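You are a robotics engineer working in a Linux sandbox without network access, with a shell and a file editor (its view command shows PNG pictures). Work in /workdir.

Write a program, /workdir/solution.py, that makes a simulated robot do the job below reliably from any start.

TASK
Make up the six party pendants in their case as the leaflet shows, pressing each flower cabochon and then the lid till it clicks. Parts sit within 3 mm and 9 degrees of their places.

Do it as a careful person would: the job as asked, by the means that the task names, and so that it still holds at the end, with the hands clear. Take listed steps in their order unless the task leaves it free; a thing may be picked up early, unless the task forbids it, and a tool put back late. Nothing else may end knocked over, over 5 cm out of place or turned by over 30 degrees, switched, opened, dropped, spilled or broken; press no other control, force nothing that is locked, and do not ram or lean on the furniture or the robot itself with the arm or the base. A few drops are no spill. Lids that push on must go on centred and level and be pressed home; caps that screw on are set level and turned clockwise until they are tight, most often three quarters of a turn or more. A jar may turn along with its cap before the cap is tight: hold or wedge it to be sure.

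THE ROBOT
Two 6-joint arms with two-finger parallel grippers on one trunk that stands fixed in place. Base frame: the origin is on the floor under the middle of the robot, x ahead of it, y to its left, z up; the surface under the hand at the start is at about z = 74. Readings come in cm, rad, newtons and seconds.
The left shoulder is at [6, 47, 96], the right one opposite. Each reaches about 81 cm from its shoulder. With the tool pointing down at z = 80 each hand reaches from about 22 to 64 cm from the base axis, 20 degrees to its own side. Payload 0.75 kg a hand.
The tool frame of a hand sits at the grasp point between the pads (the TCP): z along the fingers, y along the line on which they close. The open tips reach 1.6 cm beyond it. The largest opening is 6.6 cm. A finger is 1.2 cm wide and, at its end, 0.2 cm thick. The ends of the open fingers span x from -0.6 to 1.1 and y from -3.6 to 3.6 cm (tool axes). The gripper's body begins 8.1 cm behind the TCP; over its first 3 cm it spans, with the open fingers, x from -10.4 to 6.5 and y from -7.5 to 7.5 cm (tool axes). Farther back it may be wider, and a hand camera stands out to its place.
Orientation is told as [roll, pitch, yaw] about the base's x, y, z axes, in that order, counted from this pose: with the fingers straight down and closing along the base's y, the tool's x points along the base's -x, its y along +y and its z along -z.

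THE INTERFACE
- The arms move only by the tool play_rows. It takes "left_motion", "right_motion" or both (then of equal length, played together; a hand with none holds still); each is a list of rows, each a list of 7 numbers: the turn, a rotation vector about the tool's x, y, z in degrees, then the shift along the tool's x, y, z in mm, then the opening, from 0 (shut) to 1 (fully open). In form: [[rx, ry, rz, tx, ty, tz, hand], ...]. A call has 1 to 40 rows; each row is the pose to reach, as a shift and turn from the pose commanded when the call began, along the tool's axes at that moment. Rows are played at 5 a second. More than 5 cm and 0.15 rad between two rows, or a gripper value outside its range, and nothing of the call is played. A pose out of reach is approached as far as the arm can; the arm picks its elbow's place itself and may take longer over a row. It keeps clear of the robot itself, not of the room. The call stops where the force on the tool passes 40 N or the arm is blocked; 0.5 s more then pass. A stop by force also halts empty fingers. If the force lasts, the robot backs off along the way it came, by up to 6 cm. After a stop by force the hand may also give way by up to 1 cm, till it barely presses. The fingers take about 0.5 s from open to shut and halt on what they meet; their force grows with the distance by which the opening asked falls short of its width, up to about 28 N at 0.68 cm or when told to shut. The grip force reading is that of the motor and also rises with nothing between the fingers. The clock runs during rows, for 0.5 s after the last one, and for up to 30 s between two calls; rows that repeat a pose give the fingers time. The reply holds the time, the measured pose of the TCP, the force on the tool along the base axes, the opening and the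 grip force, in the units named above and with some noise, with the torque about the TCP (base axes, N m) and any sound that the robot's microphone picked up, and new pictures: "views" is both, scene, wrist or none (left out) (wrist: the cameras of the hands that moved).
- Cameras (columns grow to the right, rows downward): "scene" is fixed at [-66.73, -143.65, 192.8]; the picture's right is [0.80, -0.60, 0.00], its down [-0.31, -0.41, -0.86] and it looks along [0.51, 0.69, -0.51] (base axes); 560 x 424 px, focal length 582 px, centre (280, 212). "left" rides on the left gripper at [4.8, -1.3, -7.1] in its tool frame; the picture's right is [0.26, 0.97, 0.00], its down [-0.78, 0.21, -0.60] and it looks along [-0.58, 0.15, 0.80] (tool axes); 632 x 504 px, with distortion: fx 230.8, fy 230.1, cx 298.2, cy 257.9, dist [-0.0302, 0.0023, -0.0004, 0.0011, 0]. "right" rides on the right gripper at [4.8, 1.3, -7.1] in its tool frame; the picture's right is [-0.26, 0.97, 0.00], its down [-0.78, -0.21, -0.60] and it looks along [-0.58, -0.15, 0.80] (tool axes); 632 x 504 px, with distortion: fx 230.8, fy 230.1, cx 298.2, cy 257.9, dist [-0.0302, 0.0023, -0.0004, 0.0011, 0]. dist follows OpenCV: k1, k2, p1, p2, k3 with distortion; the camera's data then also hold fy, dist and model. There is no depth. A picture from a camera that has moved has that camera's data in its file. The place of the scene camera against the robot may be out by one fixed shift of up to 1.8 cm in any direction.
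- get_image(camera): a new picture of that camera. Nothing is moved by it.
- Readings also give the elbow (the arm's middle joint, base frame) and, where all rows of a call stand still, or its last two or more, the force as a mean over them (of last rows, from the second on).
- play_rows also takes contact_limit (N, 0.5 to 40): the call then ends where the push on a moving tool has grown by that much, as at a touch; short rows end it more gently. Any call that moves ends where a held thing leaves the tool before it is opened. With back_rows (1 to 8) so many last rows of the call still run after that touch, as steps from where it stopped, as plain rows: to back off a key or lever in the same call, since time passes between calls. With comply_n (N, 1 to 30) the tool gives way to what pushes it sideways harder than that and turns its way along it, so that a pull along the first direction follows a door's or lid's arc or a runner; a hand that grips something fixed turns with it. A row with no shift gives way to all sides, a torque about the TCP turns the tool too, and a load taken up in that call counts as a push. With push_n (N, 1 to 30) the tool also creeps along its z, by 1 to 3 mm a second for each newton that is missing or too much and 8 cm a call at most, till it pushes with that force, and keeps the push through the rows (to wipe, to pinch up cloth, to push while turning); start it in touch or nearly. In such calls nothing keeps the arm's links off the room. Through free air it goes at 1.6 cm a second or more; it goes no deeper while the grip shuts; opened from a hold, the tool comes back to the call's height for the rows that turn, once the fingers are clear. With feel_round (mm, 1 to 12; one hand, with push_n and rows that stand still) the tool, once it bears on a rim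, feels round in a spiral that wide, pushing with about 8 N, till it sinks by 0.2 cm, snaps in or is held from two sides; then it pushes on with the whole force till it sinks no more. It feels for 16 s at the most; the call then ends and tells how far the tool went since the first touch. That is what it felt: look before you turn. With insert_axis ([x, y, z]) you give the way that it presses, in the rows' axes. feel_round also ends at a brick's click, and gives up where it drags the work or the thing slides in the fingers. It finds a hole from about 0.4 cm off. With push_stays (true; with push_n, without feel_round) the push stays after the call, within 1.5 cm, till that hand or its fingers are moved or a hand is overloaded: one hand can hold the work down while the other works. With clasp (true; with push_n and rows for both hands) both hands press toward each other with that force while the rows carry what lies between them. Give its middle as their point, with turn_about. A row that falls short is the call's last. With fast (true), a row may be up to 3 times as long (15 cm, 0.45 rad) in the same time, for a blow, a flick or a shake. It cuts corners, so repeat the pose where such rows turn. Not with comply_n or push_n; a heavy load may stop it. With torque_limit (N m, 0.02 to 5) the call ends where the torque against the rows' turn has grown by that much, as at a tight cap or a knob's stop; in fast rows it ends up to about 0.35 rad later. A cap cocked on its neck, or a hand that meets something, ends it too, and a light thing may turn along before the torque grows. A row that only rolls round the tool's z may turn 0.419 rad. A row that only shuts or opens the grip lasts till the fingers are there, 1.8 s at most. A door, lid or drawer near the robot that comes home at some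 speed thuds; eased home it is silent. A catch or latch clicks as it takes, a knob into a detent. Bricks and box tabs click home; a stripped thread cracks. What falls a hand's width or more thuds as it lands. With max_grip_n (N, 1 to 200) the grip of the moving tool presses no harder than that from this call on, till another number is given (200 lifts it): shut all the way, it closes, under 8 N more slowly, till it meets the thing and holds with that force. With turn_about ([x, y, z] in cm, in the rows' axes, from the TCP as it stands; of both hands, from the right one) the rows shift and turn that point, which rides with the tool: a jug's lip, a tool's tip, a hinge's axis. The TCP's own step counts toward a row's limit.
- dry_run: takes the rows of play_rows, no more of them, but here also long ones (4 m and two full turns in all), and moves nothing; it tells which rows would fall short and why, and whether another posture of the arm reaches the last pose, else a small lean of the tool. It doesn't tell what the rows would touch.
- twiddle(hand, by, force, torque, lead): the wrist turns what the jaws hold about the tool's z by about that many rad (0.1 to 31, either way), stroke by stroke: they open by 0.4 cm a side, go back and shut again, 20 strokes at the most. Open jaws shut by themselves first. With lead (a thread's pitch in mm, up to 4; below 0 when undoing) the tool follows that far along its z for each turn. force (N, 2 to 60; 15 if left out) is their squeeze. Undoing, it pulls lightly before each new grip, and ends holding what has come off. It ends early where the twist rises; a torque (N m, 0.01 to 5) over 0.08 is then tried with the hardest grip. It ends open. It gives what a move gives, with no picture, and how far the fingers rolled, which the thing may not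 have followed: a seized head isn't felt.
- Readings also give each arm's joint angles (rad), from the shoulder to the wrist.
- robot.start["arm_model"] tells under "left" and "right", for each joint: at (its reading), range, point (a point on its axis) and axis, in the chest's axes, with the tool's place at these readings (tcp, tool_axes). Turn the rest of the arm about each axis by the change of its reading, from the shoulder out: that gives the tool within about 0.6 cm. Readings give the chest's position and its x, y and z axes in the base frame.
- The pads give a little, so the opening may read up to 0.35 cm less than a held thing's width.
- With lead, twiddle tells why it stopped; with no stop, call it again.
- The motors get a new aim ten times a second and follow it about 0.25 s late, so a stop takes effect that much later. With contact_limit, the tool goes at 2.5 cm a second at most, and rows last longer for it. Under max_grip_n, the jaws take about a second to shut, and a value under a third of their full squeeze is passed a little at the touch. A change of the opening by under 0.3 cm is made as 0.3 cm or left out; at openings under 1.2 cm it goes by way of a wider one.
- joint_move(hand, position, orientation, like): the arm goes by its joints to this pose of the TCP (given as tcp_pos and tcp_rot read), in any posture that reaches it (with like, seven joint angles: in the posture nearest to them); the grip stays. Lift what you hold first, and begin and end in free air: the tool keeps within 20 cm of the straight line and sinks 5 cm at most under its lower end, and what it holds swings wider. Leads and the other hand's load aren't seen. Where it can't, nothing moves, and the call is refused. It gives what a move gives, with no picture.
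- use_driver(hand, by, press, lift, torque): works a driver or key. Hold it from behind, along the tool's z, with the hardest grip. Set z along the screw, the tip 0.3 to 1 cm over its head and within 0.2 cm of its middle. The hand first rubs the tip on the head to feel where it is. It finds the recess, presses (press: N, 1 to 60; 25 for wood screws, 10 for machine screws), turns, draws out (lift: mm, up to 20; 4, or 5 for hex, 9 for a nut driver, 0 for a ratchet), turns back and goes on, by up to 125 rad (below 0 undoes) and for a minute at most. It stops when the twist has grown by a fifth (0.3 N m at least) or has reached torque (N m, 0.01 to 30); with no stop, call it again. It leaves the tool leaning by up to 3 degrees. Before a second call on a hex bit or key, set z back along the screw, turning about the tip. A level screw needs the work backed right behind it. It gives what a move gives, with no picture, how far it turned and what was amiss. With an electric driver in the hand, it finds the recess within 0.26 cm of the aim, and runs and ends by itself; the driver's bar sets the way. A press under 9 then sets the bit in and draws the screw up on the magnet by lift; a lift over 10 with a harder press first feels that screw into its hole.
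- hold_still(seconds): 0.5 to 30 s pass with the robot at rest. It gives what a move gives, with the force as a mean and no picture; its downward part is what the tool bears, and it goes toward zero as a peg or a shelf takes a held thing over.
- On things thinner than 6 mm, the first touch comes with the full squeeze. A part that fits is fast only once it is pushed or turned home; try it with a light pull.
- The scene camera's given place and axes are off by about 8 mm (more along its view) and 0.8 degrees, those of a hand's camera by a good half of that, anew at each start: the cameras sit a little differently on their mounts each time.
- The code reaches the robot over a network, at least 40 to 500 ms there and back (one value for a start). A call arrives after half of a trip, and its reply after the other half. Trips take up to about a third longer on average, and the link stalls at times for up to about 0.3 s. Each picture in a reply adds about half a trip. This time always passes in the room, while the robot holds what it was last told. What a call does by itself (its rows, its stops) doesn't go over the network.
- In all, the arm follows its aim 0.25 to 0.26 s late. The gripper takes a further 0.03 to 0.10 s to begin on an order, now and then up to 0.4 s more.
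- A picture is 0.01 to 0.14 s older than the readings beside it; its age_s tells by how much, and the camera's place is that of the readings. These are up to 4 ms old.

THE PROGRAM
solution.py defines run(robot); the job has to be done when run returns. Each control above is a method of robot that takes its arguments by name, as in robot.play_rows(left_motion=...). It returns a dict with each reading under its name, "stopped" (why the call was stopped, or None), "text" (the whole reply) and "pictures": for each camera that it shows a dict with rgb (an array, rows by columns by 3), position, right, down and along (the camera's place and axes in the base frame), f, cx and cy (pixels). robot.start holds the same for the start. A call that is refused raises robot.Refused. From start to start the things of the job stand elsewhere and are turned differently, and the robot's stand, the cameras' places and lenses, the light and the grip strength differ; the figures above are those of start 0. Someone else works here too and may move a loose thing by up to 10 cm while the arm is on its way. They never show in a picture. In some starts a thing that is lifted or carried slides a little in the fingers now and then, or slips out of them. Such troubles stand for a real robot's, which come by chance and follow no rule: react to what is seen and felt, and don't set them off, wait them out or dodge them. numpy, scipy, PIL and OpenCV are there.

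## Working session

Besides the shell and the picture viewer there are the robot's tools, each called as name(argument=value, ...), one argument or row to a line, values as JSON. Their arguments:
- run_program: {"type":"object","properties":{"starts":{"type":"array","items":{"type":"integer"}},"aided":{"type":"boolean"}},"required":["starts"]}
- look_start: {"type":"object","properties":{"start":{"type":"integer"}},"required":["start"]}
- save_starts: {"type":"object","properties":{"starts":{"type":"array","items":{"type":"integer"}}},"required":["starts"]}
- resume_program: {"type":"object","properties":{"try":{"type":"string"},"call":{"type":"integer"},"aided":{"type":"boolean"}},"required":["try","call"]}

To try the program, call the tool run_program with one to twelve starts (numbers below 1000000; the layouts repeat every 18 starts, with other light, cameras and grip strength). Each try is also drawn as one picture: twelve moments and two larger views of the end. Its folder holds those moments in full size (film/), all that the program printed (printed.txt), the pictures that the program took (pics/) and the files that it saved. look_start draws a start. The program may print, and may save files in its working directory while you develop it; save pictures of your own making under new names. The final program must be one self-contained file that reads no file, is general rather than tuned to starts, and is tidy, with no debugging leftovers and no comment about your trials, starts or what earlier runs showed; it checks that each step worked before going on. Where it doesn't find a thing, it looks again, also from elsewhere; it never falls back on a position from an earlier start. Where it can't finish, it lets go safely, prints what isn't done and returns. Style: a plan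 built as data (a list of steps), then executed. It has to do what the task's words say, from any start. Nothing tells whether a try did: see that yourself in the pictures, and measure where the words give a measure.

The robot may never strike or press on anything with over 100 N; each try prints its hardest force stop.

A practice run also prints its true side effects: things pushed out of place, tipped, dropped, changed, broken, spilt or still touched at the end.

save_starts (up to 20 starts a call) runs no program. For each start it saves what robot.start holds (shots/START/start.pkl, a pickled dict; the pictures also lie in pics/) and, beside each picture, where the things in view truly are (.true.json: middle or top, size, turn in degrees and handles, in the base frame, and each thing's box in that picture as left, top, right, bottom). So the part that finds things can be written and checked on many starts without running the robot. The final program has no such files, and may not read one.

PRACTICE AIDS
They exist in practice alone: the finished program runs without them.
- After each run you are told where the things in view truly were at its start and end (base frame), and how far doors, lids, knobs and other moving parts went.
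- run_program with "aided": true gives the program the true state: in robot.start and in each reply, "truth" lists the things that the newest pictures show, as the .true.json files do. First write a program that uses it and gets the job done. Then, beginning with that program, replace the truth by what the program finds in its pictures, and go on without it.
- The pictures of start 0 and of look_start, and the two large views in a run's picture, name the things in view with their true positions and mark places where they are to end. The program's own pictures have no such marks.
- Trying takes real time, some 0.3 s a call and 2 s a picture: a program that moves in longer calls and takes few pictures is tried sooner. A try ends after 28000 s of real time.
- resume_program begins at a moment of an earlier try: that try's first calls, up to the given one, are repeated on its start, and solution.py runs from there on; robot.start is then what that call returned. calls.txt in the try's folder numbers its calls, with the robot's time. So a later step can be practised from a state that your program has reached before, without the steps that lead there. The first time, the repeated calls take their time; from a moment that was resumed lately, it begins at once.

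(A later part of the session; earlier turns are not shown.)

```bash
cd /workdir; cat src/c_vision.py
```

```text
# ---------------------------------------------------------------- pictures and edges

BRIGHT, DARK = (1 / 3, 1 / 3, 1 / 3), (-1 / 3, -1 / 3, -1 / 3)
TEAL, GOLD, PALE = (-1., .5, .5), (.7, .15, -.85), (-.5, -.1, .6)

Tint = namedtuple('Tint', 'hue breadth glare')
BOARD_CHROMA = np.array([-.38, .045])
SURFACE_POINTS = grid(np.arange(-18., 24), np.arange(-44., 45))


def chroma(rgb):
    """Red and blue against green, whatever the brightness."""
    level = np.log(rgb + 8)
    return level[..., ::2] - level[..., 1:2]


def sample(image, uv):
    """The image's values at the pixel places uv."""
    places = uv.reshape(-1, 2).astype(np.float32)
    rows = np.resize(places, (len(places) // 1024 + 1, 1024, 2))
    values = cv2.remap(image, rows, None, cv2.INTER_LINEAR, borderMode=cv2.BORDER_REPLICATE)
    return values.reshape(-1, *image.shape[2:])[:len(places)].reshape(uv.shape[:-1] + image.shape[2:])


class View:
    """A hand camera's picture, its pose in the world, and which of its pixels are not hidden."""

    def __init__(self, picture):
        self.rgb = cv2.GaussianBlur(picture['rgb'].astype(np.float32), (0, 0), .6)
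        self.focal = np.array([picture['f'], picture.get('fy', picture['f'])])
        self.centre = np.array([picture['cx'], picture['cy']])
        self.lens = picture.get('dist', [0] * 5)
        self.pose = np.eye(4)
        self.clear = np.zeros(self.rgb.shape[:2], np.uint8)
        self.clear[4:-4, 4:-4] = 1
        self.layers = {}

    @cached_property
    def colours(self):
        """Each pixel's hue, and from 0 to 1 how vivid and how pale it is beside the board's teal."""
        on_board = beyond(SURFACE_POINTS, BOARD_HALF) < 0
        uv = self.project(at_height(SURFACE_POINTS, np.where(on_board, 0, TABLE)))
        casts = (chroma(sample(self.rgb, uv)) - on_board[:, None] * BOARD_CHROMA)[self.shows(uv)]
        c = chroma(self.rgb) - (np.median(casts, 0) if len(casts) else 0)
        teal = np.clip(c @ BOARD_CHROMA / (BOARD_CHROMA @ BOARD_CHROMA), 0, 1.5)
        vivid = np.clip((np.linalg.norm(c - teal[..., None] * BOARD_CHROMA, axis=-1) - .08) / .17, 0, 1)
        return np.float32([np.arctan2(c[..., 1], c[..., 0]), vivid, (1 - vivid) * np.clip(1.2 - 1.6 * teal, 0, 1)])

    def layer(self, mix, blur=0.):
        """One or several mixes of red, green and blue, or how much of a tint there is."""
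        if (mix, blur) not in self.layers:
            if blur:
                image = cv2.GaussianBlur(self.layer(mix), (0, 0), blur)
            elif isinstance(mix, Tint):
                hue, vivid, pale = self.colours
                image = np.float32(vivid * np.exp((np.cos(hue - mix.hue) - 1) / mix.breadth ** 2) + mix.glare * pale)
            else:
                image = self.rgb @ np.float32(mix).T
            self.layers[mix, blur] = image
        return self.layers[mix, blur]

    def pixels(self, points):
        """Where points in the camera's frame show."""
        depth = np.maximum(points[..., 2], .2 * np.hypot(points[..., 0], points[..., 1]) + 1e-6)
        x, y = points[..., 0] / depth, points[..., 1] / depth
        k1, k2, p1, p2, k3 = self.lens
        r = x * x + y * y
        gain = 1 + r * (k1 + r * (k2 + r * k3))
        return np.stack([x * gain + 2 * p1 * x * y + p2 * (r + 2 * x * x),
                         y * gain + p1 * (r + 2 * y * y) + 2 * p2 * x * y], -1) * self.focal + self.centre

    def project(self, points):
        return self.pixels(apply(inv(self.pose), points))

    def shows(self, uv):
        return sample(self.clear, uv) > 0

    def hide(self, points, margin=3):
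        """Mark what the convex body round some points in the camera's frame covers."""
        hull = cv2.convexHull(np.round(self.pixels(points)).astype(np.int32))
        cv2.fillConvexPoly(self.clear, hull, 0)
        cv2.polylines(self.clear, [hull], True, 0, 2 * margin)

    def across(self, T, points, tangents):
        """Pixel places of edge points, and the picture's direction from outside to inside."""
        uv = self.pixels(apply(T, points))
        along = unit(self.pixels(apply(T, points + .01 * tangents)) - uv)
        return uv, along[..., ::-1] * (1, -1)


def find_steps(image, uv, normal, reach):
    """The rising step nearest to each pixel place along its normal: how far off, and how steep."""
    marks = np.arange(-reach - 1, reach + 1.1, .5)
    line = uv[:, None] + normal[:, None] * marks[:, None]
    side = normal[:, None, ::-1] * (1, -1)
    profile = sum(sample(image, line + k * side) for k in (-1, 0, 1)) / 3
    slope = np.atleast_3d(profile[:, 2:] - profile[:, :-2]).max(2)
    before, at, after, marks = slope[:, :-2], slope[:, 1:-1], slope[:, 2:], marks[2:-2]
    peaks = np.where((at >= after) & (at > before), at, 0)
    k = np.argmax(np.minimum(peaks, 12) * np.exp(-.5 * (marks / reach) ** 2) + .02 * peaks, 1)
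    pick = np.arange(len(k)), k
    bend = np.minimum(before[pick] - 2 * at[pick] + after[pick], -1e-6)
    return marks[k] + .25 * np.clip((before[pick] - after[pick]) / bend, -1, 1), peaks[pick]


def flat_edge(points, normals, z):
    """Level edge points whose normals point to the side where the layer is low."""
    return at_height(points, z), at_height(normals[:, ::-1] * (-1, 1), 0)


def facing(eye, points, normals):
    return ((eye[:2] - points) * normals).sum(1) > 0


def fit(targets, covariance, reaches, start=0., noise=.7):
    """Fit unknowns x, at first 0 with the given covariance, so that edges lie on a picture's steps.

    A target is (view, edges, place): place(x) is the thing's pose in the camera's frame, and
    edges(eye) lists (layer, points, tangents) as seen from eye.  Returns x, its covariance, and
    for each target how many edge points were in view and how many of them were met.
    """
    x, prior = np.zeros(len(covariance)) + start, np.linalg.inv(covariance)
    for reach in reaches:
        matches, seen = [], []
        for view, edges, place in targets:
            T, found = place(x), [np.zeros((0, 7))]
            seen.append(0)
            for mix, points, tangents in edges(inv(T)[:3, 3]):
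                uv, normal = view.across(T, points, tangents)
                shown = view.shows(uv)
                if shown.any():
                    off, steep = find_steps(view.layer(mix), uv[shown], normal[shown], reach)
                    rows = np.c_[points[shown], uv[shown] + normal[shown] * off[:, None], normal[shown]]
                    found.append(rows[steep > 3])
                    seen[-1] += shown.sum()
            matches.append(np.vstack(found))

        def misses(x):
            return np.concatenate([((view.pixels(apply(place(x), m[:, :3])) - m[:, 3:5]) * m[:, 5:]).sum(1)
                                   for (view, _, place), m in zip(targets, matches)])
        r, J = jacobian(misses, x)
        step = np.zeros(len(x))
        for _ in range(4):
            weight = 1 / (1 + ((r + J @ step) / (.25 * reach)) ** 2) / max(noise, .3 * reach) ** 2
            information = J.T @ (J * weight[:, None]) + prior
            step = -np.linalg.solve(information, J.T @ (weight * r) + prior @ x)
        x = x + step
    hits = np.split(abs(misses(x)) < .7, np.cumsum([len(m) for m in matches])[:-1])
    return x, np.linalg.inv(information), np.array(seen), np.array([hit.sum() for hit in hits])


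def contrast(targets, xs, width):
    """For many values of the unknowns: how well the edges lie on steps, within about width pixels."""
    total = np.zeros(len(xs))
    for view, edges, place in targets:
        poses = place(xs)
        for mix, points, tangents in edges(inv(poses[0])[:3, 3]):
            uv, normal = view.across(poses, points[::2], tangents[::2])
            image = view.layer(mix, .5 * width)
            rise = sample(image, uv + width * normal) - sample(image, uv - width * normal)
            total += (np.tanh(np.atleast_3d(rise).max(2) / 25) * view.shows(uv)).sum(1)
    return total


def explore(targets, covariance, widths, count=600):
    """A first value for fit(), from ever narrower random draws."""
    random = np.random.default_rng(0)
    best = np.zeros((1, len(covariance)))
    spread = 1.3 * np.linalg.cholesky(covariance).T
    for width in widths:
        xs = np.vstack([best, best[random.integers(len(best), size=count)]
                        + random.normal(size=(count, len(covariance))) @ spread])
        best = xs[np.argsort(-contrast(targets, xs, width))[:6]]
        spread = spread * .45
    return best[0]


class Chart:
    """The work area from above, on a level plane."""
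    CORNER, SIZE = np.array([-30., -50.]), np.array([60, 100])

    def __init__(self, z, scale):
        self.scale, self.shape = scale, tuple(self.SIZE * scale)
        self.points = at_height(self.place(grid(*map(np.arange, self.shape))), z)

    def place(self, cells):
        return self.CORNER + np.asarray(cells) / self.scale

    def draw(self, view):
        """The view's colours on the plane, and where it shows them."""
        uv = view.project(self.points).reshape(*self.shape, 2)
        return sample(view.rgb, uv), view.shows(uv)


def spot(views, edges, z, blur, yaws):
    """The level pose at which a large thing's edges match the views best, anywhere in the work area."""
    chart = Chart(z, 3)
    groups = edges(np.array([0, 0, 50.]))
    slopes = {mix: np.zeros((*chart.shape, 2), np.float32) for mix, _, _ in groups}
    for view in views:
        rgb, shown = chart.draw(view)
        shown = cv2.erode(shown.astype(np.uint8), np.ones((5, 5)))
        for mix in slopes:
            slopes[mix] += np.tanh(np.dstack(np.gradient(rgb @ np.float32(mix))) / 10) * shown[..., None]
    half = int(max(np.linalg.norm(points, axis=1).max() for _, points, _ in groups) * chart.scale) + 2
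    slopes = {mix: np.pad(cv2.GaussianBlur(image, (0, 0), blur * chart.scale), ((half,) * 2, (half,) * 2, (0, 0)))
              for mix, image in slopes.items()}
    best = -np.inf, None
    for yaw in yaws:
        stencils = {mix: np.zeros((2 * half + 1, 2 * half + 1, 2), np.float32) for mix in slopes}
        for mix, points, tangents in groups:
            cells = np.round(points @ turn(2, yaw).T * chart.scale).astype(int) + half
            stencils[mix][cells[:, 0], cells[:, 1]] += (tangents @ turn(2, yaw + np.pi / 2).T)[:, :2]
        score = sum(cv2.matchTemplate(slopes[mix], stencils[mix], cv2.TM_CCORR) for mix in slopes)
        if score.max() > best[0]:
            best = score.max(), np.r_[chart.place(np.unravel_index(score.argmax(), score.shape)), yaw]
    return best[1]


def finger_edges(opening):
    shares = np.linspace(.08, .92, 12)[:, None]
    points = np.vstack([a + (b - a) * shares for a, b in FINGER_LINES])
    tangents = np.repeat(FINGER_LINES[:, 1] - FINGER_LINES[:, 0], len(shares), 0)
    both = np.vstack(on_fingers(points, opening)), np.vstack([-tangents, tangents * (1, -1, 1)])
    return lambda eye: [(DARK, *both)]


BOARD_OUTLINE = trace(rectangle(BOARD_HALF - BOARD_BORDER, .01), 0, 300)
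INSERT_OUTLINE = trace(rectangle(INSERT_HALF, .2), 0, 200)


def board_edges(eye):
    points, normals = BOARD_OUTLINE
    sight = at_height(points, 0) - eye
    bleed = .0018 * np.linalg.norm(sight, axis=1, keepdims=True)
    return [(TEAL, *flat_edge(points - normals * bleed, normals, 0))]


def recess_outline(shape):
    points, normals = trace(shape.outline, RECESS_MARGIN, 48)
    keep = (points[:, 0] < 0) | (abs(points[:, 1]) > .6)
    notch = directions(np.linspace(-1.3, 1.3, 7))
    points = np.vstack([points[keep], shape.loop + NOTCH_RADIUS * notch])
    return points + shape.recess[:2, 3], np.vstack([normals[keep], notch])


RECESS_OUTLINES = {shape: recess_outline(shape) for shape in SHAPES}


def case_edges(empty):
    """The dark insert's outline, and the light floors of the empty recesses."""
    def edges(eye):
        points, normals = INSERT_OUTLINE
        found = [(DARK, *flat_edge(points, normals, np.where(facing(eye, points, normals), CASE_RIM, INSERT_TOP)))]
        for points, normals in (RECESS_OUTLINES[shape] for shape in empty):
            heights = np.where(facing(eye, points, normals), INSERT_TOP, RECESS_FLOOR)
            found.append((BRIGHT, *flat_edge(points, normals, heights)))
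        return found
    return edges
```

```bash
cd /workdir; cat src/d_arm.py
```

```text
# ---------------------------------------------------------------- where everything is

# What sets a hand apart from its readings: each joint's offset, gain and sag, the pose of the
# arm's base, that of the hand on the wrist, and a small part that changes from place to place.
ARM_SPREAD = np.r_[.03, .025, .025, .05, .035, .08, [.008] * 6, 1e-6, [.01] * 4, 1e-6,
                   .6, .6, 1., .01, .01, .01, .15, .1, .15, [.008] * 3, [.025] * 3, [.001] * 3]
ARM_STATE = {'left': np.arange(36), 'right': np.arange(36, 72)}
BOARD_STATE, CASE_STATE = np.arange(72, 75), np.arange(75, 78)
TABLE_HEIGHT, WORK_AHEAD = 74., 46.


class Estimate:
    """A Kalman filter over both arms' errors, the board's pose before the robot and the case's on the board."""

    def __init__(self):
        self.state = np.zeros(78)
        self.state[BOARD_STATE] = WORK_AHEAD, 0, 0
        self.covariance = np.diag(np.r_[ARM_SPREAD, ARM_SPREAD, [2, 2, .06, .5, .5, .03]] ** 2)

    @property
    def board(self):
        return planar(self.state[BOARD_STATE])

    @property
    def case(self):
        return planar(self.state[CASE_STATE])

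    def loosen(self, indices, spread):
        self.covariance[indices, indices] += np.square(spread)

    def fade(self, indices, spread, kept):
        """Keep only a share of what is known about a passing error."""
        self.state[indices] *= kept
        self.covariance[indices] *= kept
        self.covariance[:, indices] *= kept
        self.loosen(indices, spread * np.sqrt(1 - kept ** 2))

    def update(self, J, x, covariance):
        """Take in a fitted value and covariance of the unknowns J @ state."""
        before = J @ self.covariance @ J.T
        gain = np.linalg.solve(before, J @ self.covariance).T
        self.state = self.state + gain @ x
        self.covariance = self.covariance - gain @ (before - covariance) @ gain.T
        self.covariance = (self.covariance + self.covariance.T) / 2


# ---------------------------------------------------------------- one arm

# The corners of the fingers, of the camera and of the gripper's body, in the hand's frame.
HAND_CORNERS = np.vstack([*on_fingers(FINGER_PIECES[0], 4.), grid((-10.6, 6.3), (-7.5, 7.5), (-9.7, -13.)),
                          grid((3.5, 6.3), (-3., 3.), (-8.,))])
CRUISE, STRAIGHT_ELBOW = 4., .45
STAND_FRONT, LEAFLET_FRONT = 16., 24.
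ATTITUDES = np.array([downward(0, 0, 0, yaw, pitch)[:3, :3]
                      for yaw, pitch in grid(np.radians(np.arange(0, 360, 15)), np.linspace(-.7, .7, 15))])
JOINT_SETS = grid(*[(False, True)] * 6)[1:]
JOINT_SCATTER = np.array([.001, .003, .003, .003, .003, .003])


class Arm:
    """Moves one hand by its true pose in the world, against its joints' friction."""

    def __init__(self, robot, side, estimate):
        self.robot, self.side, self.estimate = robot, side, estimate
        self.indices = np.r_[ARM_STATE[side], BOARD_STATE]
        start = robot.start
        self.shoulder = pose(p=np.add(start['chest position'], start['arm_model'][side]['point'][1]))
        self.base = raised(self.shoulder, TABLE - TABLE_HEIGHT)
        self.read(start)
        picture = start['pictures'][side]
        axes = Rotation.from_matrix(np.transpose([picture[k] for k in ('right', 'down', 'along')]))
        self.mount = inv(self.shoulder @ forward(self.q) @ TIPS) @ pose(axes.as_matrix(), picture['position'])
        self.command, self.adrift, self.grip = self.q, True, FULL_OPENING
        self.way = np.zeros(6, int)
        self.learnt = np.zeros((2, 6))
        self.last_look, self.looks = self.q, 0

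    def read(self, reply):
        R = Rotation.from_euler('xyz', reply[self.side + '_tcp_rot']).as_matrix() @ DOWN
        self.q = backward(inv(self.shoulder) @ pose(R, reply[self.side + '_tcp_pos']))
        self.opening = reply[self.side + '_gripper_width']
        self.reply = reply

    def errors(self):
        return self.estimate.state[self.indices]

    def root(self, e):
        return inv(planar(e[36:])) @ self.base @ nudge(e[18:24])

    def hand(self, q=None, errors=None):
        """The hand's true pose at the joint readings q."""
        q, e = self.q if q is None else q, self.errors() if errors is None else errors
        return self.root(e) @ forward(q + self.bending(q, e)) @ TIPS @ nudge(e[24:30] + e[30:36])

    @staticmethod
    def bending(q, e):
        return e[:6] + e[6:12] * (q - (0, .5, 1.4, 0, 1.2, 0)) + e[12:18] * (levers(q) - (0, .8, .8, 0, 0, 0))

    def rough_joints(self, T):
        e = self.errors()
        return backward(inv(self.root(e)) @ T @ inv(TIPS @ nudge(e[24:30] + e[30:36]))) - e[:6]

    def joints(self, T):
        """The joint readings at which the hand is truly at T."""
        q, e = self.rough_joints(T), self.errors()
        return q + e[:6] - self.bending(q, e)

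    def lag(self, q, way):
        """How far friction and weight keep each joint from its command, moving up (0) or down (1) in angle."""
        load = levers(q)
        usual = np.array([(-.002, .007, -.003, -.001, -.003, -.004),
                          (.002, .01 + .04 * load[1], .012, .002, .004, .004)])
        return (usual + self.learnt)[way, np.arange(6)]

    def play(self, commands, grip=None, rest=1, **options):
        """Play joint commands, with as many rows between them as the limits of a row ask for."""
        self.grip = self.grip if grip is None else grip
        queue = []
        for a, b in zip([self.command, *commands], commands):
            step = difference(forward(a), forward(b))
            count = int(max(np.linalg.norm(step[:3]) / 4, np.linalg.norm(step[3:]) / .12, abs(b - a).max() / .15)) + 1
            queue += [a + (b - a) * (k + 1) / count for k in range(count)]
        queue += queue[-1:] * rest
        for first in range(0, len(queue), 20):
            part = queue[first:first + 20]
            steps = [difference(forward(self.command), forward(q)) for q in part]
            rows = [[*np.degrees(s[3:]), *(10 * s[:3]), self.grip / FULL_OPENING] for s in steps]
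            self.read(self.robot.play_rows(**{self.side + '_motion': np.array(rows).tolist()}, **options))
            self.command = part[-1]
            if self.reply['stopped'] or 'out of reach' in self.reply['text']:
                self.command, self.adrift = self.q, True
                raise Trouble(f'the {self.side} arm was held up ({self.reply["stopped"] or "out of reach"})')

    def follow(self, path, moving=None, **options):
        """Go through joint readings, leading each joint by its lag."""
        if min(q[2] for q in path) < STRAIGHT_ELBOW:
            raise Trouble(f'the {self.side} arm cannot reach that far')
        commands, before = [], self.q
        moving = np.ones(6, bool) if moving is None else moving
        for q in path:
            self.way = np.where(moving & (abs(q - before) > 5e-4), q < before, self.way)
            commands.append(np.where(moving, q - self.lag(q, self.way), self.command))
            before = q
        self.play(commands, **options)
        self.learnt[self.way, np.arange(6)] += .4 * np.clip(self.q - path[-1], -.01, .01) * moving
        self.learnt = np.clip(self.learnt, -.018, .018)

    def anchor(self, T):
        """Go to T by the joints, which also makes the commanded pose known."""
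        q = self.joints(T)
        tcp = self.shoulder @ forward(q)
        self.read(self.robot.joint_move(hand=self.side, position=tcp[:3, 3].tolist(),
                                        orientation=Rotation.from_matrix(tcp[:3, :3] @ DOWN).as_euler('xyz').tolist()))
        self.command, self.adrift = q, False

    def line(self, A, B):
        """Joint readings along the straight way between two hand poses."""
        step = difference(A, B)
        count = int(max(np.linalg.norm(step[:3]) / 2.5, np.linalg.norm(step[3:]) / .1)) + 1
        return [self.joints(A @ nudge(step * (k + 1) / count)) for k in range(count)]

    def glide(self, T, **options):
        self.follow(self.line(self.hand(), T), **options)

    def travel(self, T, **options):
        """Rise clear of everything, swing over and come down to T."""
        def clear(T):
            return raised(T, max(0, CRUISE - apply(T, HAND_CORNERS)[:, 2].min()))
        here = self.hand()
        a, b = self.joints(clear(here)), self.joints(clear(T))
        count = int(max(distance(here, T) / 3.2, abs(b - a).max() / .1)) + 1
        path = [self.joints(clear(self.hand(a + (b - a) * (k + 1) / count))) for k in range(count)]
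        rise = self.line(here, clear(here)) if clear(here)[2, 3] > here[2, 3] else []
        sink = self.line(clear(T), T) if clear(T)[2, 3] > T[2, 3] else []
        self.follow(rise + path + sink, **options)

    def settle(self, goal, held, tolerance, tries=20):
        """Correct the joints until the frame held in the hand is within a tolerance along and about goal's axes."""
        for attempt in range(tries + 1):
            miss, J = jacobian(lambda q: difference(goal, self.hand(q) @ held) / tolerance, self.q)
            if np.linalg.norm(miss) < 1 + .6 * attempt / tries:
                return True
            if attempt < tries:
                moving, step = min(((moving, np.linalg.lstsq(J * moving, -miss, rcond=None)[0]) for moving in JOINT_SETS),
                                   key=lambda way: np.sum((J @ way[1] + miss) ** 2) + np.sum((J * way[0] * JOINT_SCATTER) ** 2)
                                   + np.sum((way[1] / .1) ** 2))
                self.follow([self.q + step], moving, rest=0)
        return False

    def room(self, T):
        """How far the joints are inside their ranges at hand poses; below 0 also near the stand or the leaflet."""
        corners = apply(T, HAND_CORNERS)
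        x, z = corners[..., 0], corners[..., 2]
        free = np.minimum(x + self.estimate.state[BOARD_STATE][0] - STAND_FRONT + np.maximum(z - 14, 0),
                          LEAFLET_FRONT + .35 * z - x).min(-1)
        return np.minimum(joint_room(self.rough_joints(T)), free)

    def aim(self, point, away, offsets=(0.,)):
        """A cost and the best hand poses for seeing a point from above, at some distance and offsets sideways."""
        sight = self.mount[:3, :3] @ unit(np.array([0, -.45, 1]))
        poses = np.array([pose(ATTITUDES, point - ATTITUDES @ (self.mount[:3, 3] + away * sight + (0, y, 0)))
                          for y in offsets])
        room, swing = self.room(poses).min(0), abs(self.rough_joints(poses[0]) - self.q).max(1)
        low = apply(poses[0], HAND_CORNERS)[..., 2].min(1) < CRUISE - .5
        cost = np.arccos(-(ATTITUDES @ sight)[:, 2]) + .08 * swing - np.minimum(room, .15) + 9 * (low | (room < 0))
        return cost.min(), poses[:, cost.argmin()]

    def set_grip(self, opening, **options):
        self.play([self.command], grip=opening, rest=1, **options)

    def picture(self):
        self.play([self.command], rest=0, views='wrist')
        return self.reply['pictures'][self.side]

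    def view(self):
        view = View(self.picture())
        view.pose = self.hand() @ self.mount
        view.clear[430:] = 0
        for piece in FINGER_PIECES:
            for points in on_fingers(piece, self.opening):
                view.hide(apply(inv(self.mount), points))
        return view

    def find_mount(self, shots):
        """Fit the camera's place on the hand to pictures of the fingers at several openings."""
        def place(x):
            return inv(self.mount @ nudge(x))
        targets = [(View(picture), finger_edges(opening), place) for picture, opening in shots]
        covariance = np.diag([.5] * 3 + [.007] * 3) ** 2
        start = explore(targets, covariance, (10, 7, 5, 3))
        x, _, seen, met = fit(targets, covariance, (8, 6, 4, 3, 2, 2), start, noise=.3)
        if met.sum() < .7 * seen.sum():
            return False
        self.mount = self.mount @ nudge(x)
        return True

    def register(self, view, empty):
        """Refine the estimate by the board's and the case's edges in a view.

        Tells whether the case was met where expected, or None if too little of it shows.
        """
        estimate = self.estimate
        estimate.fade(self.indices[30:36], ARM_SPREAD[30:], np.exp(-np.linalg.norm(self.q - self.last_look) / .25 - .05))
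        estimate.loosen(self.indices[:30], ARM_SPREAD[:30] * (.3 * .5 ** self.looks + .002))
        estimate.loosen(CASE_STATE, (.01, .01, .0005))
        self.last_look, self.looks = self.q, self.looks + 1
        camera, case = self.hand() @ self.mount, estimate.state[CASE_STATE]
        J = np.zeros((9, 78))
        J[:6, self.indices] = jacobian(lambda e: difference(camera, self.hand(errors=e) @ self.mount), self.errors())[1]
        J[6:, CASE_STATE] = np.eye(3)
        targets = [(view, board_edges, lambda x: inv(camera @ nudge(x))),
                   (view, case_edges(empty), lambda x: inv(camera @ nudge(x)) @ planar(case + x[..., 6:]))]
        for attempt in range(3):
            covariance = J @ estimate.covariance @ J.T
            shift, swing = np.diag(covariance)[[0, 1, 2, 6, 7]].sum(), np.diag(covariance)[3:6].sum()
            unsure = attempt == 1 or np.sqrt(swing + shift / camera[2, 3] ** 2) > .025
            used = targets[:1] if attempt == 2 else targets
            start = explore(used, covariance, (12, 8, 5, 3)) if unsure else 0.
            x, after, seen, met = fit(used, covariance, (8, 6, 4, 3, 2, 2)[0 if unsure else 2:], start)
            if attempt == 2 or seen[1] < 40 or met[1] > .6 * seen[1]:
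                break
            estimate.loosen(CASE_STATE, (.4, .4, .02))
        self.info = unsure, attempt, seen, met
        estimate.update(J, x, after)
        view.pose = self.hand() @ self.mount
        return False if attempt == 2 else None if seen[1] < 40 else True
```

```bash
cd /workdir; cat src/e_parts.py
```

```text
# ---------------------------------------------------------------- settings, cabochons and the lid

GRIP_ANGLES, GRIP_PITCHES = np.radians(np.arange(0, 360, 15)), np.linspace(-1.1, 1.1, 23)
PAD = np.array([(x, 0, -up) for up in np.arange(0, 1.2, .05) for x in np.linspace(-.417 - .36 * up, .417 + .2 * up, 13)])
DISC = at_height(np.vstack([r * directions(np.arange(n) * 2 * np.pi / n) for r, n in ((.4, 4), (.75, 8), (1.1, 12))]), 0)


class Part:
    """A loose part: an upright prism.  Its frame sits under the middle of its outline."""
    margin = wall = dome = grip_height = 0.
    small = True

    def __init__(self, name, outline, symmetry):
        self.name, self.outline = name, outline
        self.pose = self.seat = None
        self.turns = flat(0, 0, np.arange(symmetry) * 2 * np.pi / symmetry)
        self.points, self.normals = trace(outline, self.margin, 60)
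        self.body = np.vstack([at_height(self.points[::2], z) for z in (0, self.wall)])

    @cached_property
    def pads(self):
        """For each pitch, the hand's pose that brings the pads to the wall, closing along x."""
        R = turn(2, -np.pi / 2) @ DOWN @ turn(1, GRIP_PITCHES)
        pads = PAD @ np.swapaxes(R, 1, 2)
        heights = self.grip_height - pads[..., 2].min(1)
        touching = pads[..., 2] + heights[:, None] < self.wall
        return pose(R, np.c_[0 * heights, -np.average(pads[..., 1], 1, touching), heights])

    @cached_property
    def grasps(self):
        """The hand's poses in the part's frame by closing angle and pitch, and each angle's width and flaw."""
        middles, widths, flaws = [], [], []
        for angle in GRIP_ANGLES:
            R = turn(2, angle)[:2, :2]
            a, b, c, d = self.outline(directions(angle + np.array([-.02, .02, np.pi - .02, np.pi + .02]))) @ R
            low, high = max(a[1], d[1]), min(b[1], c[1])
            middle, width = np.array([a[0] + c[0], low + high]) / 2, a[0] - c[0] + 2 * self.margin
            near = [np.ptp(self.points @ directions(angle + step)) for step in (-.2, 0, .2)]
            body = abs(self.body[:, :2] @ R - middle)
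            blocked = ((body[:, 0] > width / 2 + .05) & (body[:, 1] < 1.1)).any() or low - high > .75
            middles.append(R @ middle)
            widths.append(width)
            flaws.append(np.inf if blocked else 1.2 * max(low - high, 0) + 8 * max(near[1] - (near[0] + near[2]) / 2 - .002, 0))
        return flat(*np.transpose(middles), GRIP_ANGLES)[:, None] @ self.pads, np.array(widths), np.array(flaws)

    def silhouette(self, eyes):
        """The foot's and the shoulder's edges, and for each eye the way round in which they bound the part."""
        wall = np.sign(eyes[..., :2] @ self.normals.T - (self.points * self.normals).sum(1))
        top, bottom = np.sign(eyes[..., 2:] - self.wall), np.sign(-eyes[..., 2:])
        edges = flat_edge(np.tile(self.points, (2, 1)), np.tile(self.normals, (2, 1)),
                          np.repeat([0, self.wall], len(self.points)))
        return *edges, np.concatenate([wall - bottom, top - wall], -1) / 2

    def walls(self, eye):
        """How far the wall at each point of the outline is turned toward the eye."""
        return ((eye[:2] - self.points) * self.normals).sum(1) / np.linalg.norm(eye)

    def face_score(self, view, poses):
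        return 0.


class Setting(Part):
    margin, wall, grip_height = .25, .83, .33
    tint = Tint(-1.3, .45, 0)
    RING, HOLE = directions(np.linspace(-1.5, 1.5, 11)), directions(np.linspace(-1.2, 1.2, 5))

    def __init__(self, shape):
        super().__init__(shape.name + ' setting', shape.outline, 1)
        self.shape = shape
        self.loop = flat_edge(shape.loop + .367 * self.RING, self.RING, .43)
        self.body = np.vstack([self.body, self.loop[0]])

    def silhouette(self, eyes):
        points, tangents, ways = super().silhouette(eyes)
        ways = ways * ((points[:, 0] < 0) | (abs(points[:, 1]) > .35))
        shown = np.repeat(self.shows_loop(eyes)[..., None], len(self.RING), -1)
        return np.vstack([points, self.loop[0]]), np.vstack([tangents, self.loop[1]]), np.concatenate([ways, shown], -1)

    @staticmethod
    def shows_loop(eyes):
        return eyes[..., 0] > -.5 * eyes[..., 2]

    def edges(self, eye):
        """The rim's outer edge, its inner edge where the wall below it shows, and the loop."""
        points, normals, metal = self.points, self.normals, (GOLD, BRIGHT)
        outer = (points[:, 0] < 0) | (abs(points[:, 1]) > .35)
        inner = self.walls(eye) < -.2
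        found = [(metal, *flat_edge(points[outer], normals[outer], self.wall)),
                 ((BRIGHT, PALE), *flat_edge((points - .19 * normals)[inner], -normals[inner], self.wall))]
        if self.shows_loop(eye):
            found += [(metal, *self.loop), (metal, *flat_edge(self.shape.loop + .16 * self.HOLE, -self.HOLE, .43))]
        return found


class Cabochon(Part):
    margin, wall, dome, grip_height = -.014, .86, .25, .38

    def __init__(self, shape):
        super().__init__(shape.colour + ' cabochon', shape.outline, shape.symmetry)
        self.shape = shape
        self.mix = tuple(1.2 * unit(shape.rgb - shape.rgb.mean()))
        self.tint = Tint(np.arctan2(*chroma(shape.rgb)[::-1]), .25, 0)

    def edges(self, eye):
        """The shoulder, and the foot where the wall shows; from the side or from below, the silhouette."""
        if eye[2] < .3 * np.linalg.norm(eye):
            points, tangents, ways = self.silhouette(eye)
            return [(self.mix, points[ways != 0], (tangents * ways[:, None])[ways != 0])]
        walls = self.walls(eye)
        shoulder, foot = (walls < .03) | (walls > .2), walls > .15
        return [((self.mix, BRIGHT), *flat_edge(self.points[shoulder], self.normals[shoulder], self.wall)),
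                ((self.mix, DARK), *flat_edge((self.points - .02 * self.normals)[foot], self.normals[foot], 0))]

    def face_score(self, view, poses):
        """How well the middle of the face that shows suits the poses: a flower in front, plain behind."""
        up = unit(apply(inv(poses), view.pose[None, :3, 3]))[..., 2]
        middle = apply(poses, .55 * DISC) + (up > 0)[..., None] * poses[:, None, :3, 2] * self.wall
        plain = sample(view.layer(self.tint), view.project(middle)).mean(1)
        return .4 * np.clip(4 * up[:, 0], -1, 1) * (.7 - plain)


class Lid(Part):
    wall, grip_height, small = 2.26, .9, False
    LINE = trace(rectangle(np.array([2.66, 17.205]), .01), 0, 160)

    def __init__(self):
        super().__init__('lid', rectangle(CASE_HALF, .2), 2)

    @cached_property
    def grasps(self):
        offsets, angles = grid(np.arange(-7., 8), (0, np.pi)).T
        return flat(0, offsets, angles)[:, None] @ self.pads, np.full(len(offsets), 2 * CASE_HALF[0]), .02 * abs(offsets)

    def edges(self, eye, breadth=.107):
        """Both edges of the gold line on its top."""
        points, normals = self.LINE
        return [(GOLD, *flat_edge(points + side * breadth * normals, side * normals, self.wall)) for side in (1, -1)]


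def measure(part, guess, views, spread, widths=(), slack=1e-5):
    """Fit a part's pose to views that may each be turned by the slack; with widths, search for it first.

    Returns the pose and the share of the part's edge points that were met in each view.
    """
    top = pose(p=(0, 0, part.wall))

    def placer(k, seen):
        return lambda x: pose(rotation(x[..., 6 + 2 * k:8 + 2 * k] @ np.eye(2, 3))) @ seen @ nudge(x) @ inv(top)
    targets = [(view, part.edges, placer(k, inv(view.pose) @ guess @ top)) for k, view in enumerate(views)]
    covariance = np.diag(np.r_[spread, [slack] * 2 * len(views)]) ** 2
    start = explore(targets, covariance, widths, 200)
    x, _, seen, met = fit(targets, covariance, (3, 2, 2) if widths else (5, 4, 3, 2, 2), start, noise=.5)
    return guess @ top @ nudge(x) @ inv(top), met / np.maximum(seen, 20)


# ---------------------------------------------------------------- finding and telling the small parts

LEVEL, TILTED = (.15, .15, .02, .005, .005, .06), (.12, .12, .15, .1, .1, .08)


def find_spots(views, ground):
    """The places where the views show small things that stand out, the clearest first."""
    chart = Chart(.3, 4)
    points, margin = chart.points, beyond(chart.points, BOARD_HALF)
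    bare = np.all([ground(points[:, :2] + step) == 0 for step in grid((-2.2, 2.2), (-2.2, 2.2))], 0) | (abs(margin + 1.5) < 1)
    total, weights = np.zeros((2, len(points)))
    for view in views:
        uv, sight = view.project(points), unit(points - view.pose[:3, 3])
        foot = points + sight * (TABLE - .3) / sight[:, 2:]
        useful = view.shows(uv) & (foot[:, 0] > TABLE_EDGE) & ((margin < -.7) | (beyond(foot, BOARD_HALF) > .3) & (margin > .2))
        weight = useful * sight[:, 2] ** 6 * (1.15 + sight[:, 2])
        _, vivid, pale = view.colours
        total, weights = total + weight * (sample(vivid, uv) + bare * sample(pale, uv)), weights + weight
    share, known = (cv2.GaussianBlur((part / (weights + .003)).reshape(chart.shape), (0, 0), .6 * chart.scale)
                    for part in (total, weights))
    score = share / np.maximum(known, .6) * (points[:, 0] < LEAFLET_FRONT - 1).reshape(chart.shape)
    cells = np.argwhere((score == cv2.dilate(score, np.ones((15, 15)))) & (score > .22))
    return chart.place(cells[np.argsort(-score[tuple(cells.T)])]), np.sort(score[tuple(cells.T)])[::-1]


def outline_score(part, poses, views, width):
    """For many poses: how well the part's silhouette bounds its colour or its glare in the views, from 0 to 1."""
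    total, count = np.zeros((2, len(poses)))
    for view in views:
        seen = inv(view.pose) @ poses
        points, tangents, ways = part.silhouette(inv(seen)[:, :3, 3])
        uv, normal = view.across(seen, points, tangents)
        images = np.dstack([view.layer(part.tint._replace(glare=glare), .5 * width) for glare in (0, .9)])
        rise = sample(images, uv + width * normal) - sample(images, uv - width * normal)
        ways = ways * view.shows(uv)
        total, count = total + (rise * ways[..., None]).max(-1).sum(1), count + np.maximum(abs(ways).sum(1), 45)
    return total / count + sum(part.face_score(view, poses) for view in views) / len(views)


def resting_poses(part, point, ground, random, count=800):
    """Many ways in which a part may rest near a point: level, on its side, and leaning on a step if there is one."""
    ring = directions(ANGLES[::15])
    around = ground(point + 2.5 * ring)
    anyhow = random.uniform(0, 2 * np.pi, count)
    kinds = [(np.zeros(count), anyhow, 0), (np.full(count, np.pi / 2), anyhow, 0)]
    if np.ptp(around) > .3:
        downhill = np.arctan2(*(-around @ ring)[::-1]) + .35 * random.normal(size=count)
        kinds += [(random.uniform(*tilts, count), downhill, 1.3) for tilts in ((.15, .5), (.5, .95))]
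    for tilt, way, ahead in kinds:
        places = point + .3 * random.normal(size=(count, 2))
        R = turn(2, way) @ turn(1, tilt) @ turn(2, random.uniform(0, 2 * np.pi, count))
        heights = ground(places + ahead * directions(way)) - (R[:, 2] @ part.body.T).min(1)
        yield pose(R, np.c_[places - R[:, :2, 2] * part.wall / 2, heights])


def unsupported(part, T, ground):
    """How far a pose is from resting on the ground; a leaning part has to touch both levels of a step."""
    points = apply(T, np.vstack([part.body, DISC]))
    levels = ground(points)
    gaps = points[:, 2] - levels
    if not .1 < tilt_of(T) < 1.3:
        return abs(gaps.min())
    upper = levels > levels.min() + .3
    return max(abs(gaps[upper].min()), abs(gaps[~upper].min())) if upper.any() else .7


def climb(part, poses, views, spread, random):
    """Get from many poses to the one whose silhouette suits the views best."""
    for k, (width, kept) in enumerate(((5, 20), (4, 10), (3, 6), (2, 3), (2, 1))):
        best = poses[np.argsort(-outline_score(part, poses, views, width))[:kept]]
        steps = random.normal(size=(250, 6)) * spread * .7 ** k
        steps[:70, 5] += 2 * np.pi * random.integers(part.shape.symmetry, size=70) / part.shape.symmetry
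        poses = np.vstack([best, best[random.integers(kept, size=len(steps))] @ nudge(steps)])
    return best[0]


def recognise(parts, point, ground, views):
    """The ways in which the parts fit what lies near a point: (score, part, pose), the best first."""
    places = point + grid(*[np.arange(-2, 2.1, .2)] * 2)
    discs = at_height(places, ground(places) + .6)[:, None] + DISC
    bare = (beyond(discs, BOARD_HALF) < -.5) & (ground(discs) == 0)
    vivid = sum(sample(view.colours[1], view.project(discs)) + bare * sample(view.colours[2], view.project(discs))
                for view in views).mean(1)
    if vivid.max() < .2 * len(views):
        return []
    middle, found, random = vivid > .9 * vivid.max(), [], np.random.default_rng(0)
    for part in parts:
        if max(sample(view.layer(part.tint), view.project(discs[middle])).mean() for view in views) > .1:
            for poses in resting_poses(part, places[middle].mean(0), ground, random):
                spread = LEVEL if tilt_of(poses[0]) == 0 else TILTED
                T = climb(part, poses, views, np.array(spread) * (1, 1, 1, 1.3, 1.3, 2), random)
                if outline_score(part, T[None], views, 2)[0] > .4:
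                    T, met = measure(part, T, views, spread, (2, 1.5, 1), slack=.003)
                    doubt = .5 * max(unsupported(part, T, ground) - .2, 0) + .08 * (spread is TILTED)
                    found.append((outline_score(part, T[None], views, 2)[0] + met.mean() - doubt, part, T))
    return sorted(found, key=lambda way: -way[0])
```

```bash
cd /workdir; cat src/f_plan.py src/g_scene.py; cat dev/build.sh; cat dev/p5.py; cat dev/lay.py
```

```text
# ---------------------------------------------------------------- choosing grasps and ways

class Ground:
    """The height of the table and of what stands on it, also with the things grown by two margins."""
    CHART = Chart(0, 5)

    def __init__(self, case, parts):
        points = self.CHART.points
        heights = np.select([beyond(apply(inv(case), points), CASE_HALF) < 0, beyond(points, BOARD_HALF) < 0],
                            [INSERT_TOP, 0], TABLE).reshape(self.CHART.shape).astype(np.float32)
        for part in parts:
            body = apply(part.pose, part.body)
            hull = cv2.convexHull(self.cells(body)[:, ::-1].astype(np.int32))
            cover = cv2.fillConvexPoly(np.full_like(heights, TABLE), hull, body[:, 2].max() + part.dome)
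            heights = np.maximum(heights, cover)
        self.maps = [cv2.dilate(heights, cv2.getStructuringElement(cv2.MORPH_ELLIPSE, (size, size))) for size in (1, 3, 7)]

    def cells(self, points):
        cells = np.round((points[..., :2] - Chart.CORNER) * self.CHART.scale).astype(int)
        return np.clip(cells, 0, np.subtract(self.CHART.shape, 1))

    def __call__(self, points, margin=0):
        cells = self.cells(points)
        return self.maps[margin][cells[..., 0], cells[..., 1]]

    def free_spots(self):
        """Places on the board with room for a small part."""
        spots = grid(np.arange(-13.3, 11, 1.25), np.arange(-30., 31, 3))
        rings = [self(spots[:, None] + radius * directions(ANGLES[::20])) for radius in (.5, 1.6, 2.3)]
        return spots[(rings[0] == 0).all(1) & (rings[1] == 0).all(1) & (rings[2] <= 0).all(1)]


FINGER_POINTS = np.array([(x, y, -up) for up in (0, .4, .9, 1.5, 2.2, 3, 4.6)
                          for x in np.linspace(-.417 - .36 * up, .545 + .205 * up, 3) for y in (.1 * up, .222 + .42 * up)])
FINGER_GAP, REGRASP, RESIDUAL_TILT = 1., 1., .45


def effort(arm, poses, openings, ground):
    """How awkward hand poses are; infinite where they are out of reach or the hand would hit something."""
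    lean, room = np.arccos(np.clip(-poses[..., 2, 2], -1, 1)), arm.room(poses)
    slant = np.arccos(np.clip(poses[..., 2, :3] @ unit(arm.mount[:3, 3]), -1, 1))
    cost = (.7 * lean + 2 * np.maximum(lean - .5, 0) + np.maximum(slant - .7, 0)
            + 1.5 * np.maximum(.2 - room, 0) + np.where((room > 0) & (lean < .85), 0, np.inf))
    fine = np.isfinite(cost)
    fingers = FINGER_POINTS + np.broadcast_to(openings, cost.shape)[fine][:, None, None] * (0, .5, 0)
    body = np.broadcast_to(HAND_CORNERS[-12:], (len(fingers), 12, 3))
    points = apply(poses[fine], np.concatenate([fingers, fingers * (1, -1, 1), body], 1))
    tight, loose = ((points[..., 2] - ground(points, margin)).min(1, initial=1) for margin in (1, 2))
    cost[fine] += np.where(tight < .12, np.inf, .4 * (loose < .12))
    return cost


Move = namedtuple('Move', 'cost arm grasp width stop')


def plan_move(part, goal, arms, ground, dislike):
    """The next grasp on the part's way to its goal, and where to put it down if it cannot get there in one."""
    grasps, widths, flaws = part.grasps
    openings = np.minimum(widths + FINGER_GAP, FULL_OPENING)[:, None]
    picks = np.array([effort(arm, part.pose @ grasps, openings, ground) for arm in arms]) + flaws[:, None] + dislike
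    puts = np.array([effort(arm, (goal @ part.turns)[:, None, None] @ grasps, openings, ground).min(0) for arm in arms])
    puts += 3 * flaws[:, None]
    direct = picks + puts + (np.inf if part.small and tilt_of(part.pose) > .12 else 0)
    a, i, p = np.unravel_index(direct.argmin(), direct.shape)
    move = Move(direct.min(), arms[a], grasps[i, p], widths[i], None), (a, i, p)
    if part.small and direct.min() > REGRASP + .3:
        stops = flat(*ground.free_spots().T[..., None], GRIP_ANGLES)[:, :, None] @ part.pads
        visits = np.array([effort(arm, stops, widths.max() + FINGER_GAP, ground) for arm in arms], np.float32)
        turned = visits[:, :, np.add.outer(*[np.arange(len(GRIP_ANGLES))] * 2) % len(GRIP_ANGLES)]
        onward = puts
        for _ in range(2):
            lying = (turned + np.float32(onward + flaws[:, None])[:, None, None]).min((0, 3, 4))
            ways = turned + lying[..., None, None] + REGRASP
            onward = np.minimum(puts, ways.min((1, 2)))
        residual = abs(np.subtract.outer(GRIP_PITCHES, GRIP_PITCHES))
        total = picks[..., None] + ways.min((1, 2))[:, :, None] + np.where(residual < RESIDUAL_TILT, 2.5 * residual, np.inf)
        if total.min() < direct.min():
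            a, i, p, laid = np.unravel_index(total.argmin(), total.shape)
            s, yaw = np.unravel_index(ways[a, :, :, i, laid].argmin(), lying.shape)
            move = Move(total.min(), arms[a], grasps[i, p], widths[i], stops[s, (i + yaw) % len(GRIP_ANGLES), laid]), (a, i, p)
    if not np.isfinite(move[0].cost):
        raise Trouble(f'no grasp leads the {part.name} to its place')
    return move
# ---------------------------------------------------------------- looking about

SIDES = {'left': 1, 'right': -1}
SURVEY = [(9, 8), (-9, 8), (-9, 29), (9, 29)]
CALIBRATION = [(-4, 10, 7, 0, .3), (-2, 12, 9, -1.6, 0), (3, 16, 7, 1.2, 0), (0, 24, 9, -2.4, -.2)]


class Scene:
    """The two arms, and what their cameras have shown of the work."""

    def __init__(self, robot):
        self.estimate = Estimate()
        self.arms = [Arm(robot, side, self.estimate) for side in SIDES]
        self.empty = list(SHAPES)
        self.views = []

    def rest_pose(self, arm):
        return inv(self.estimate.board) @ downward(32, 42 * SIDES[arm.side], 22, -.2 * SIDES[arm.side])

    def look(self, arm):
        view = arm.view()
        view.met = arm.register(view, self.empty)
        self.views.append(view)
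        return view

    def calibrate(self):
        for arm in self.arms:
            arm.anchor(self.rest_pose(arm))
            wide = arm.picture(), arm.opening
            arm.set_grip(2.5)
            arm.find_mount([wide, (arm.picture(), arm.opening)])
            arm.set_grip(FULL_OPENING)
        for arm in self.arms:
            sign = SIDES[arm.side]
            arm.travel(inv(self.estimate.board) @ downward(42, 14 * sign, 24, 0, .3))
            if sign == 1:
                self.estimate.state[BOARD_STATE] += spot([arm.view()], board_edges, 0, 1., np.arange(-.6, .61, .05))
                self.estimate.state[CASE_STATE] = spot([arm.view()], case_edges(SHAPES), 1.2, .4, np.arange(-1.5, 1.51, .05))
            self.look(arm)
            for x, y, z, yaw, pitch in CALIBRATION:
                T = downward(x, y * sign, z, yaw * sign, pitch)
                if arm.room(T) > 0:
                    arm.travel(T)
                    self.look(arm)
            arm.travel(self.rest_pose(arm))
#!/bin/bash
cd /workdir; cat src/[a-y]_*.py > dev/lib.py
from p2 import *
from lay import layout
for p in parts: print(p.name[:14].ljust(14),p.grasps[2][:13])
class R: start=pickle.load(open('/workdir/shots/0/start.pkl','rb'))
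for s in map(int,sys.argv[1:]):
    T=layout(s);est=Estimate();est.state[BOARD_STATE]=(*T['teal project board']['centre'][:2],0);est.state[CASE_STATE]=(3.5,0,0);arms=[Arm(R,k,est) for k in('left','right')]
    lid=Lid();t=T['clear pendant case lid'];lid.pose=flat(*where(t,T)[:2],np.radians(t['yaw']+90));P=[p for p in parts if nm(p) in T]
    for p in P:
        t=T[nm(p)];c=where(t,T);yaw=np.radians(t['yaw']+90);c=c[:2]-isinstance(p,Setting)*.3*directions(yaw)
        way=np.arctan2(*(np.sign(c)*np.exp((abs(c)-BOARD_HALF)/.7))[::-1]);Rm=turn(2,way)@turn(1,np.radians(t['tilt']))@turn(2,yaw-way)
        p.pose=pose(Rm,(*(c-Rm[:2,2]*.45),(TABLE if t['tilt'] or t['centre'][2]<75 else 0)-(p.body@Rm[2]).min()))
    out=[];t0=time.time()
    for p in P+[lid]:
        goal=raised(est.case,1.57) if p is lid else raised(est.case@p.shape.recess,.67 if isinstance(p,Setting) else .95);o=p.name[:3]+':'
        for hop in range(5):
            g=Ground(est.case,[q for q in P+[lid] if q is not p])
            try: m,(a,i,k)=plan_move(p,goal,arms,g,0)
            except Trouble: o+='FAIL';break
            o+=m.arm.side[0].upper()+'%.0f'%(GRIP_PITCHES[k]*10)
            if m.stop is None: p.pose=raised(goal,-.6);break
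            X=m.stop@inv(m.grasp);p.pose=flat(*X[:2,3],yaw_of(X));o+='(%.0f,%.0f)'%tuple(X[:2,3])
        out.append(o)
    print(s,' '.join(out),'%.0fs'%(time.time()-t0))
import json,glob,numpy as np
def layout(s):
    T={}
    for c in('scene','left','right'):
        for t in json.load(open(f'/workdir/shots/{s}/pics/000_{c}.true.json'))['things']: T[t['name']]=t
    return T
if __name__=='__main__':
  for s in range(18):
    T=layout(s);b=T['teal project board']['centre']
    print(s,'board',b[:2],'case',T['long pendant case']['centre'][:2],T['long pendant case']['yaw'],'lid',T['clear pendant case lid']['centre'],T['clear pendant case lid']['yaw'],T['clear pendant case lid']['tilt'],len(T))
    for kind in('setting','cabochon'):
        print('   ',' '.join(f"{n[:3]}({t['centre'][0]:.0f},{t['centre'][1]:.0f}"+(f",T{t['tilt']}" if t['tilt'] else ',t' if t['centre'][2]<75 else '')+')' for n,t in T.items() if kind in n))
```

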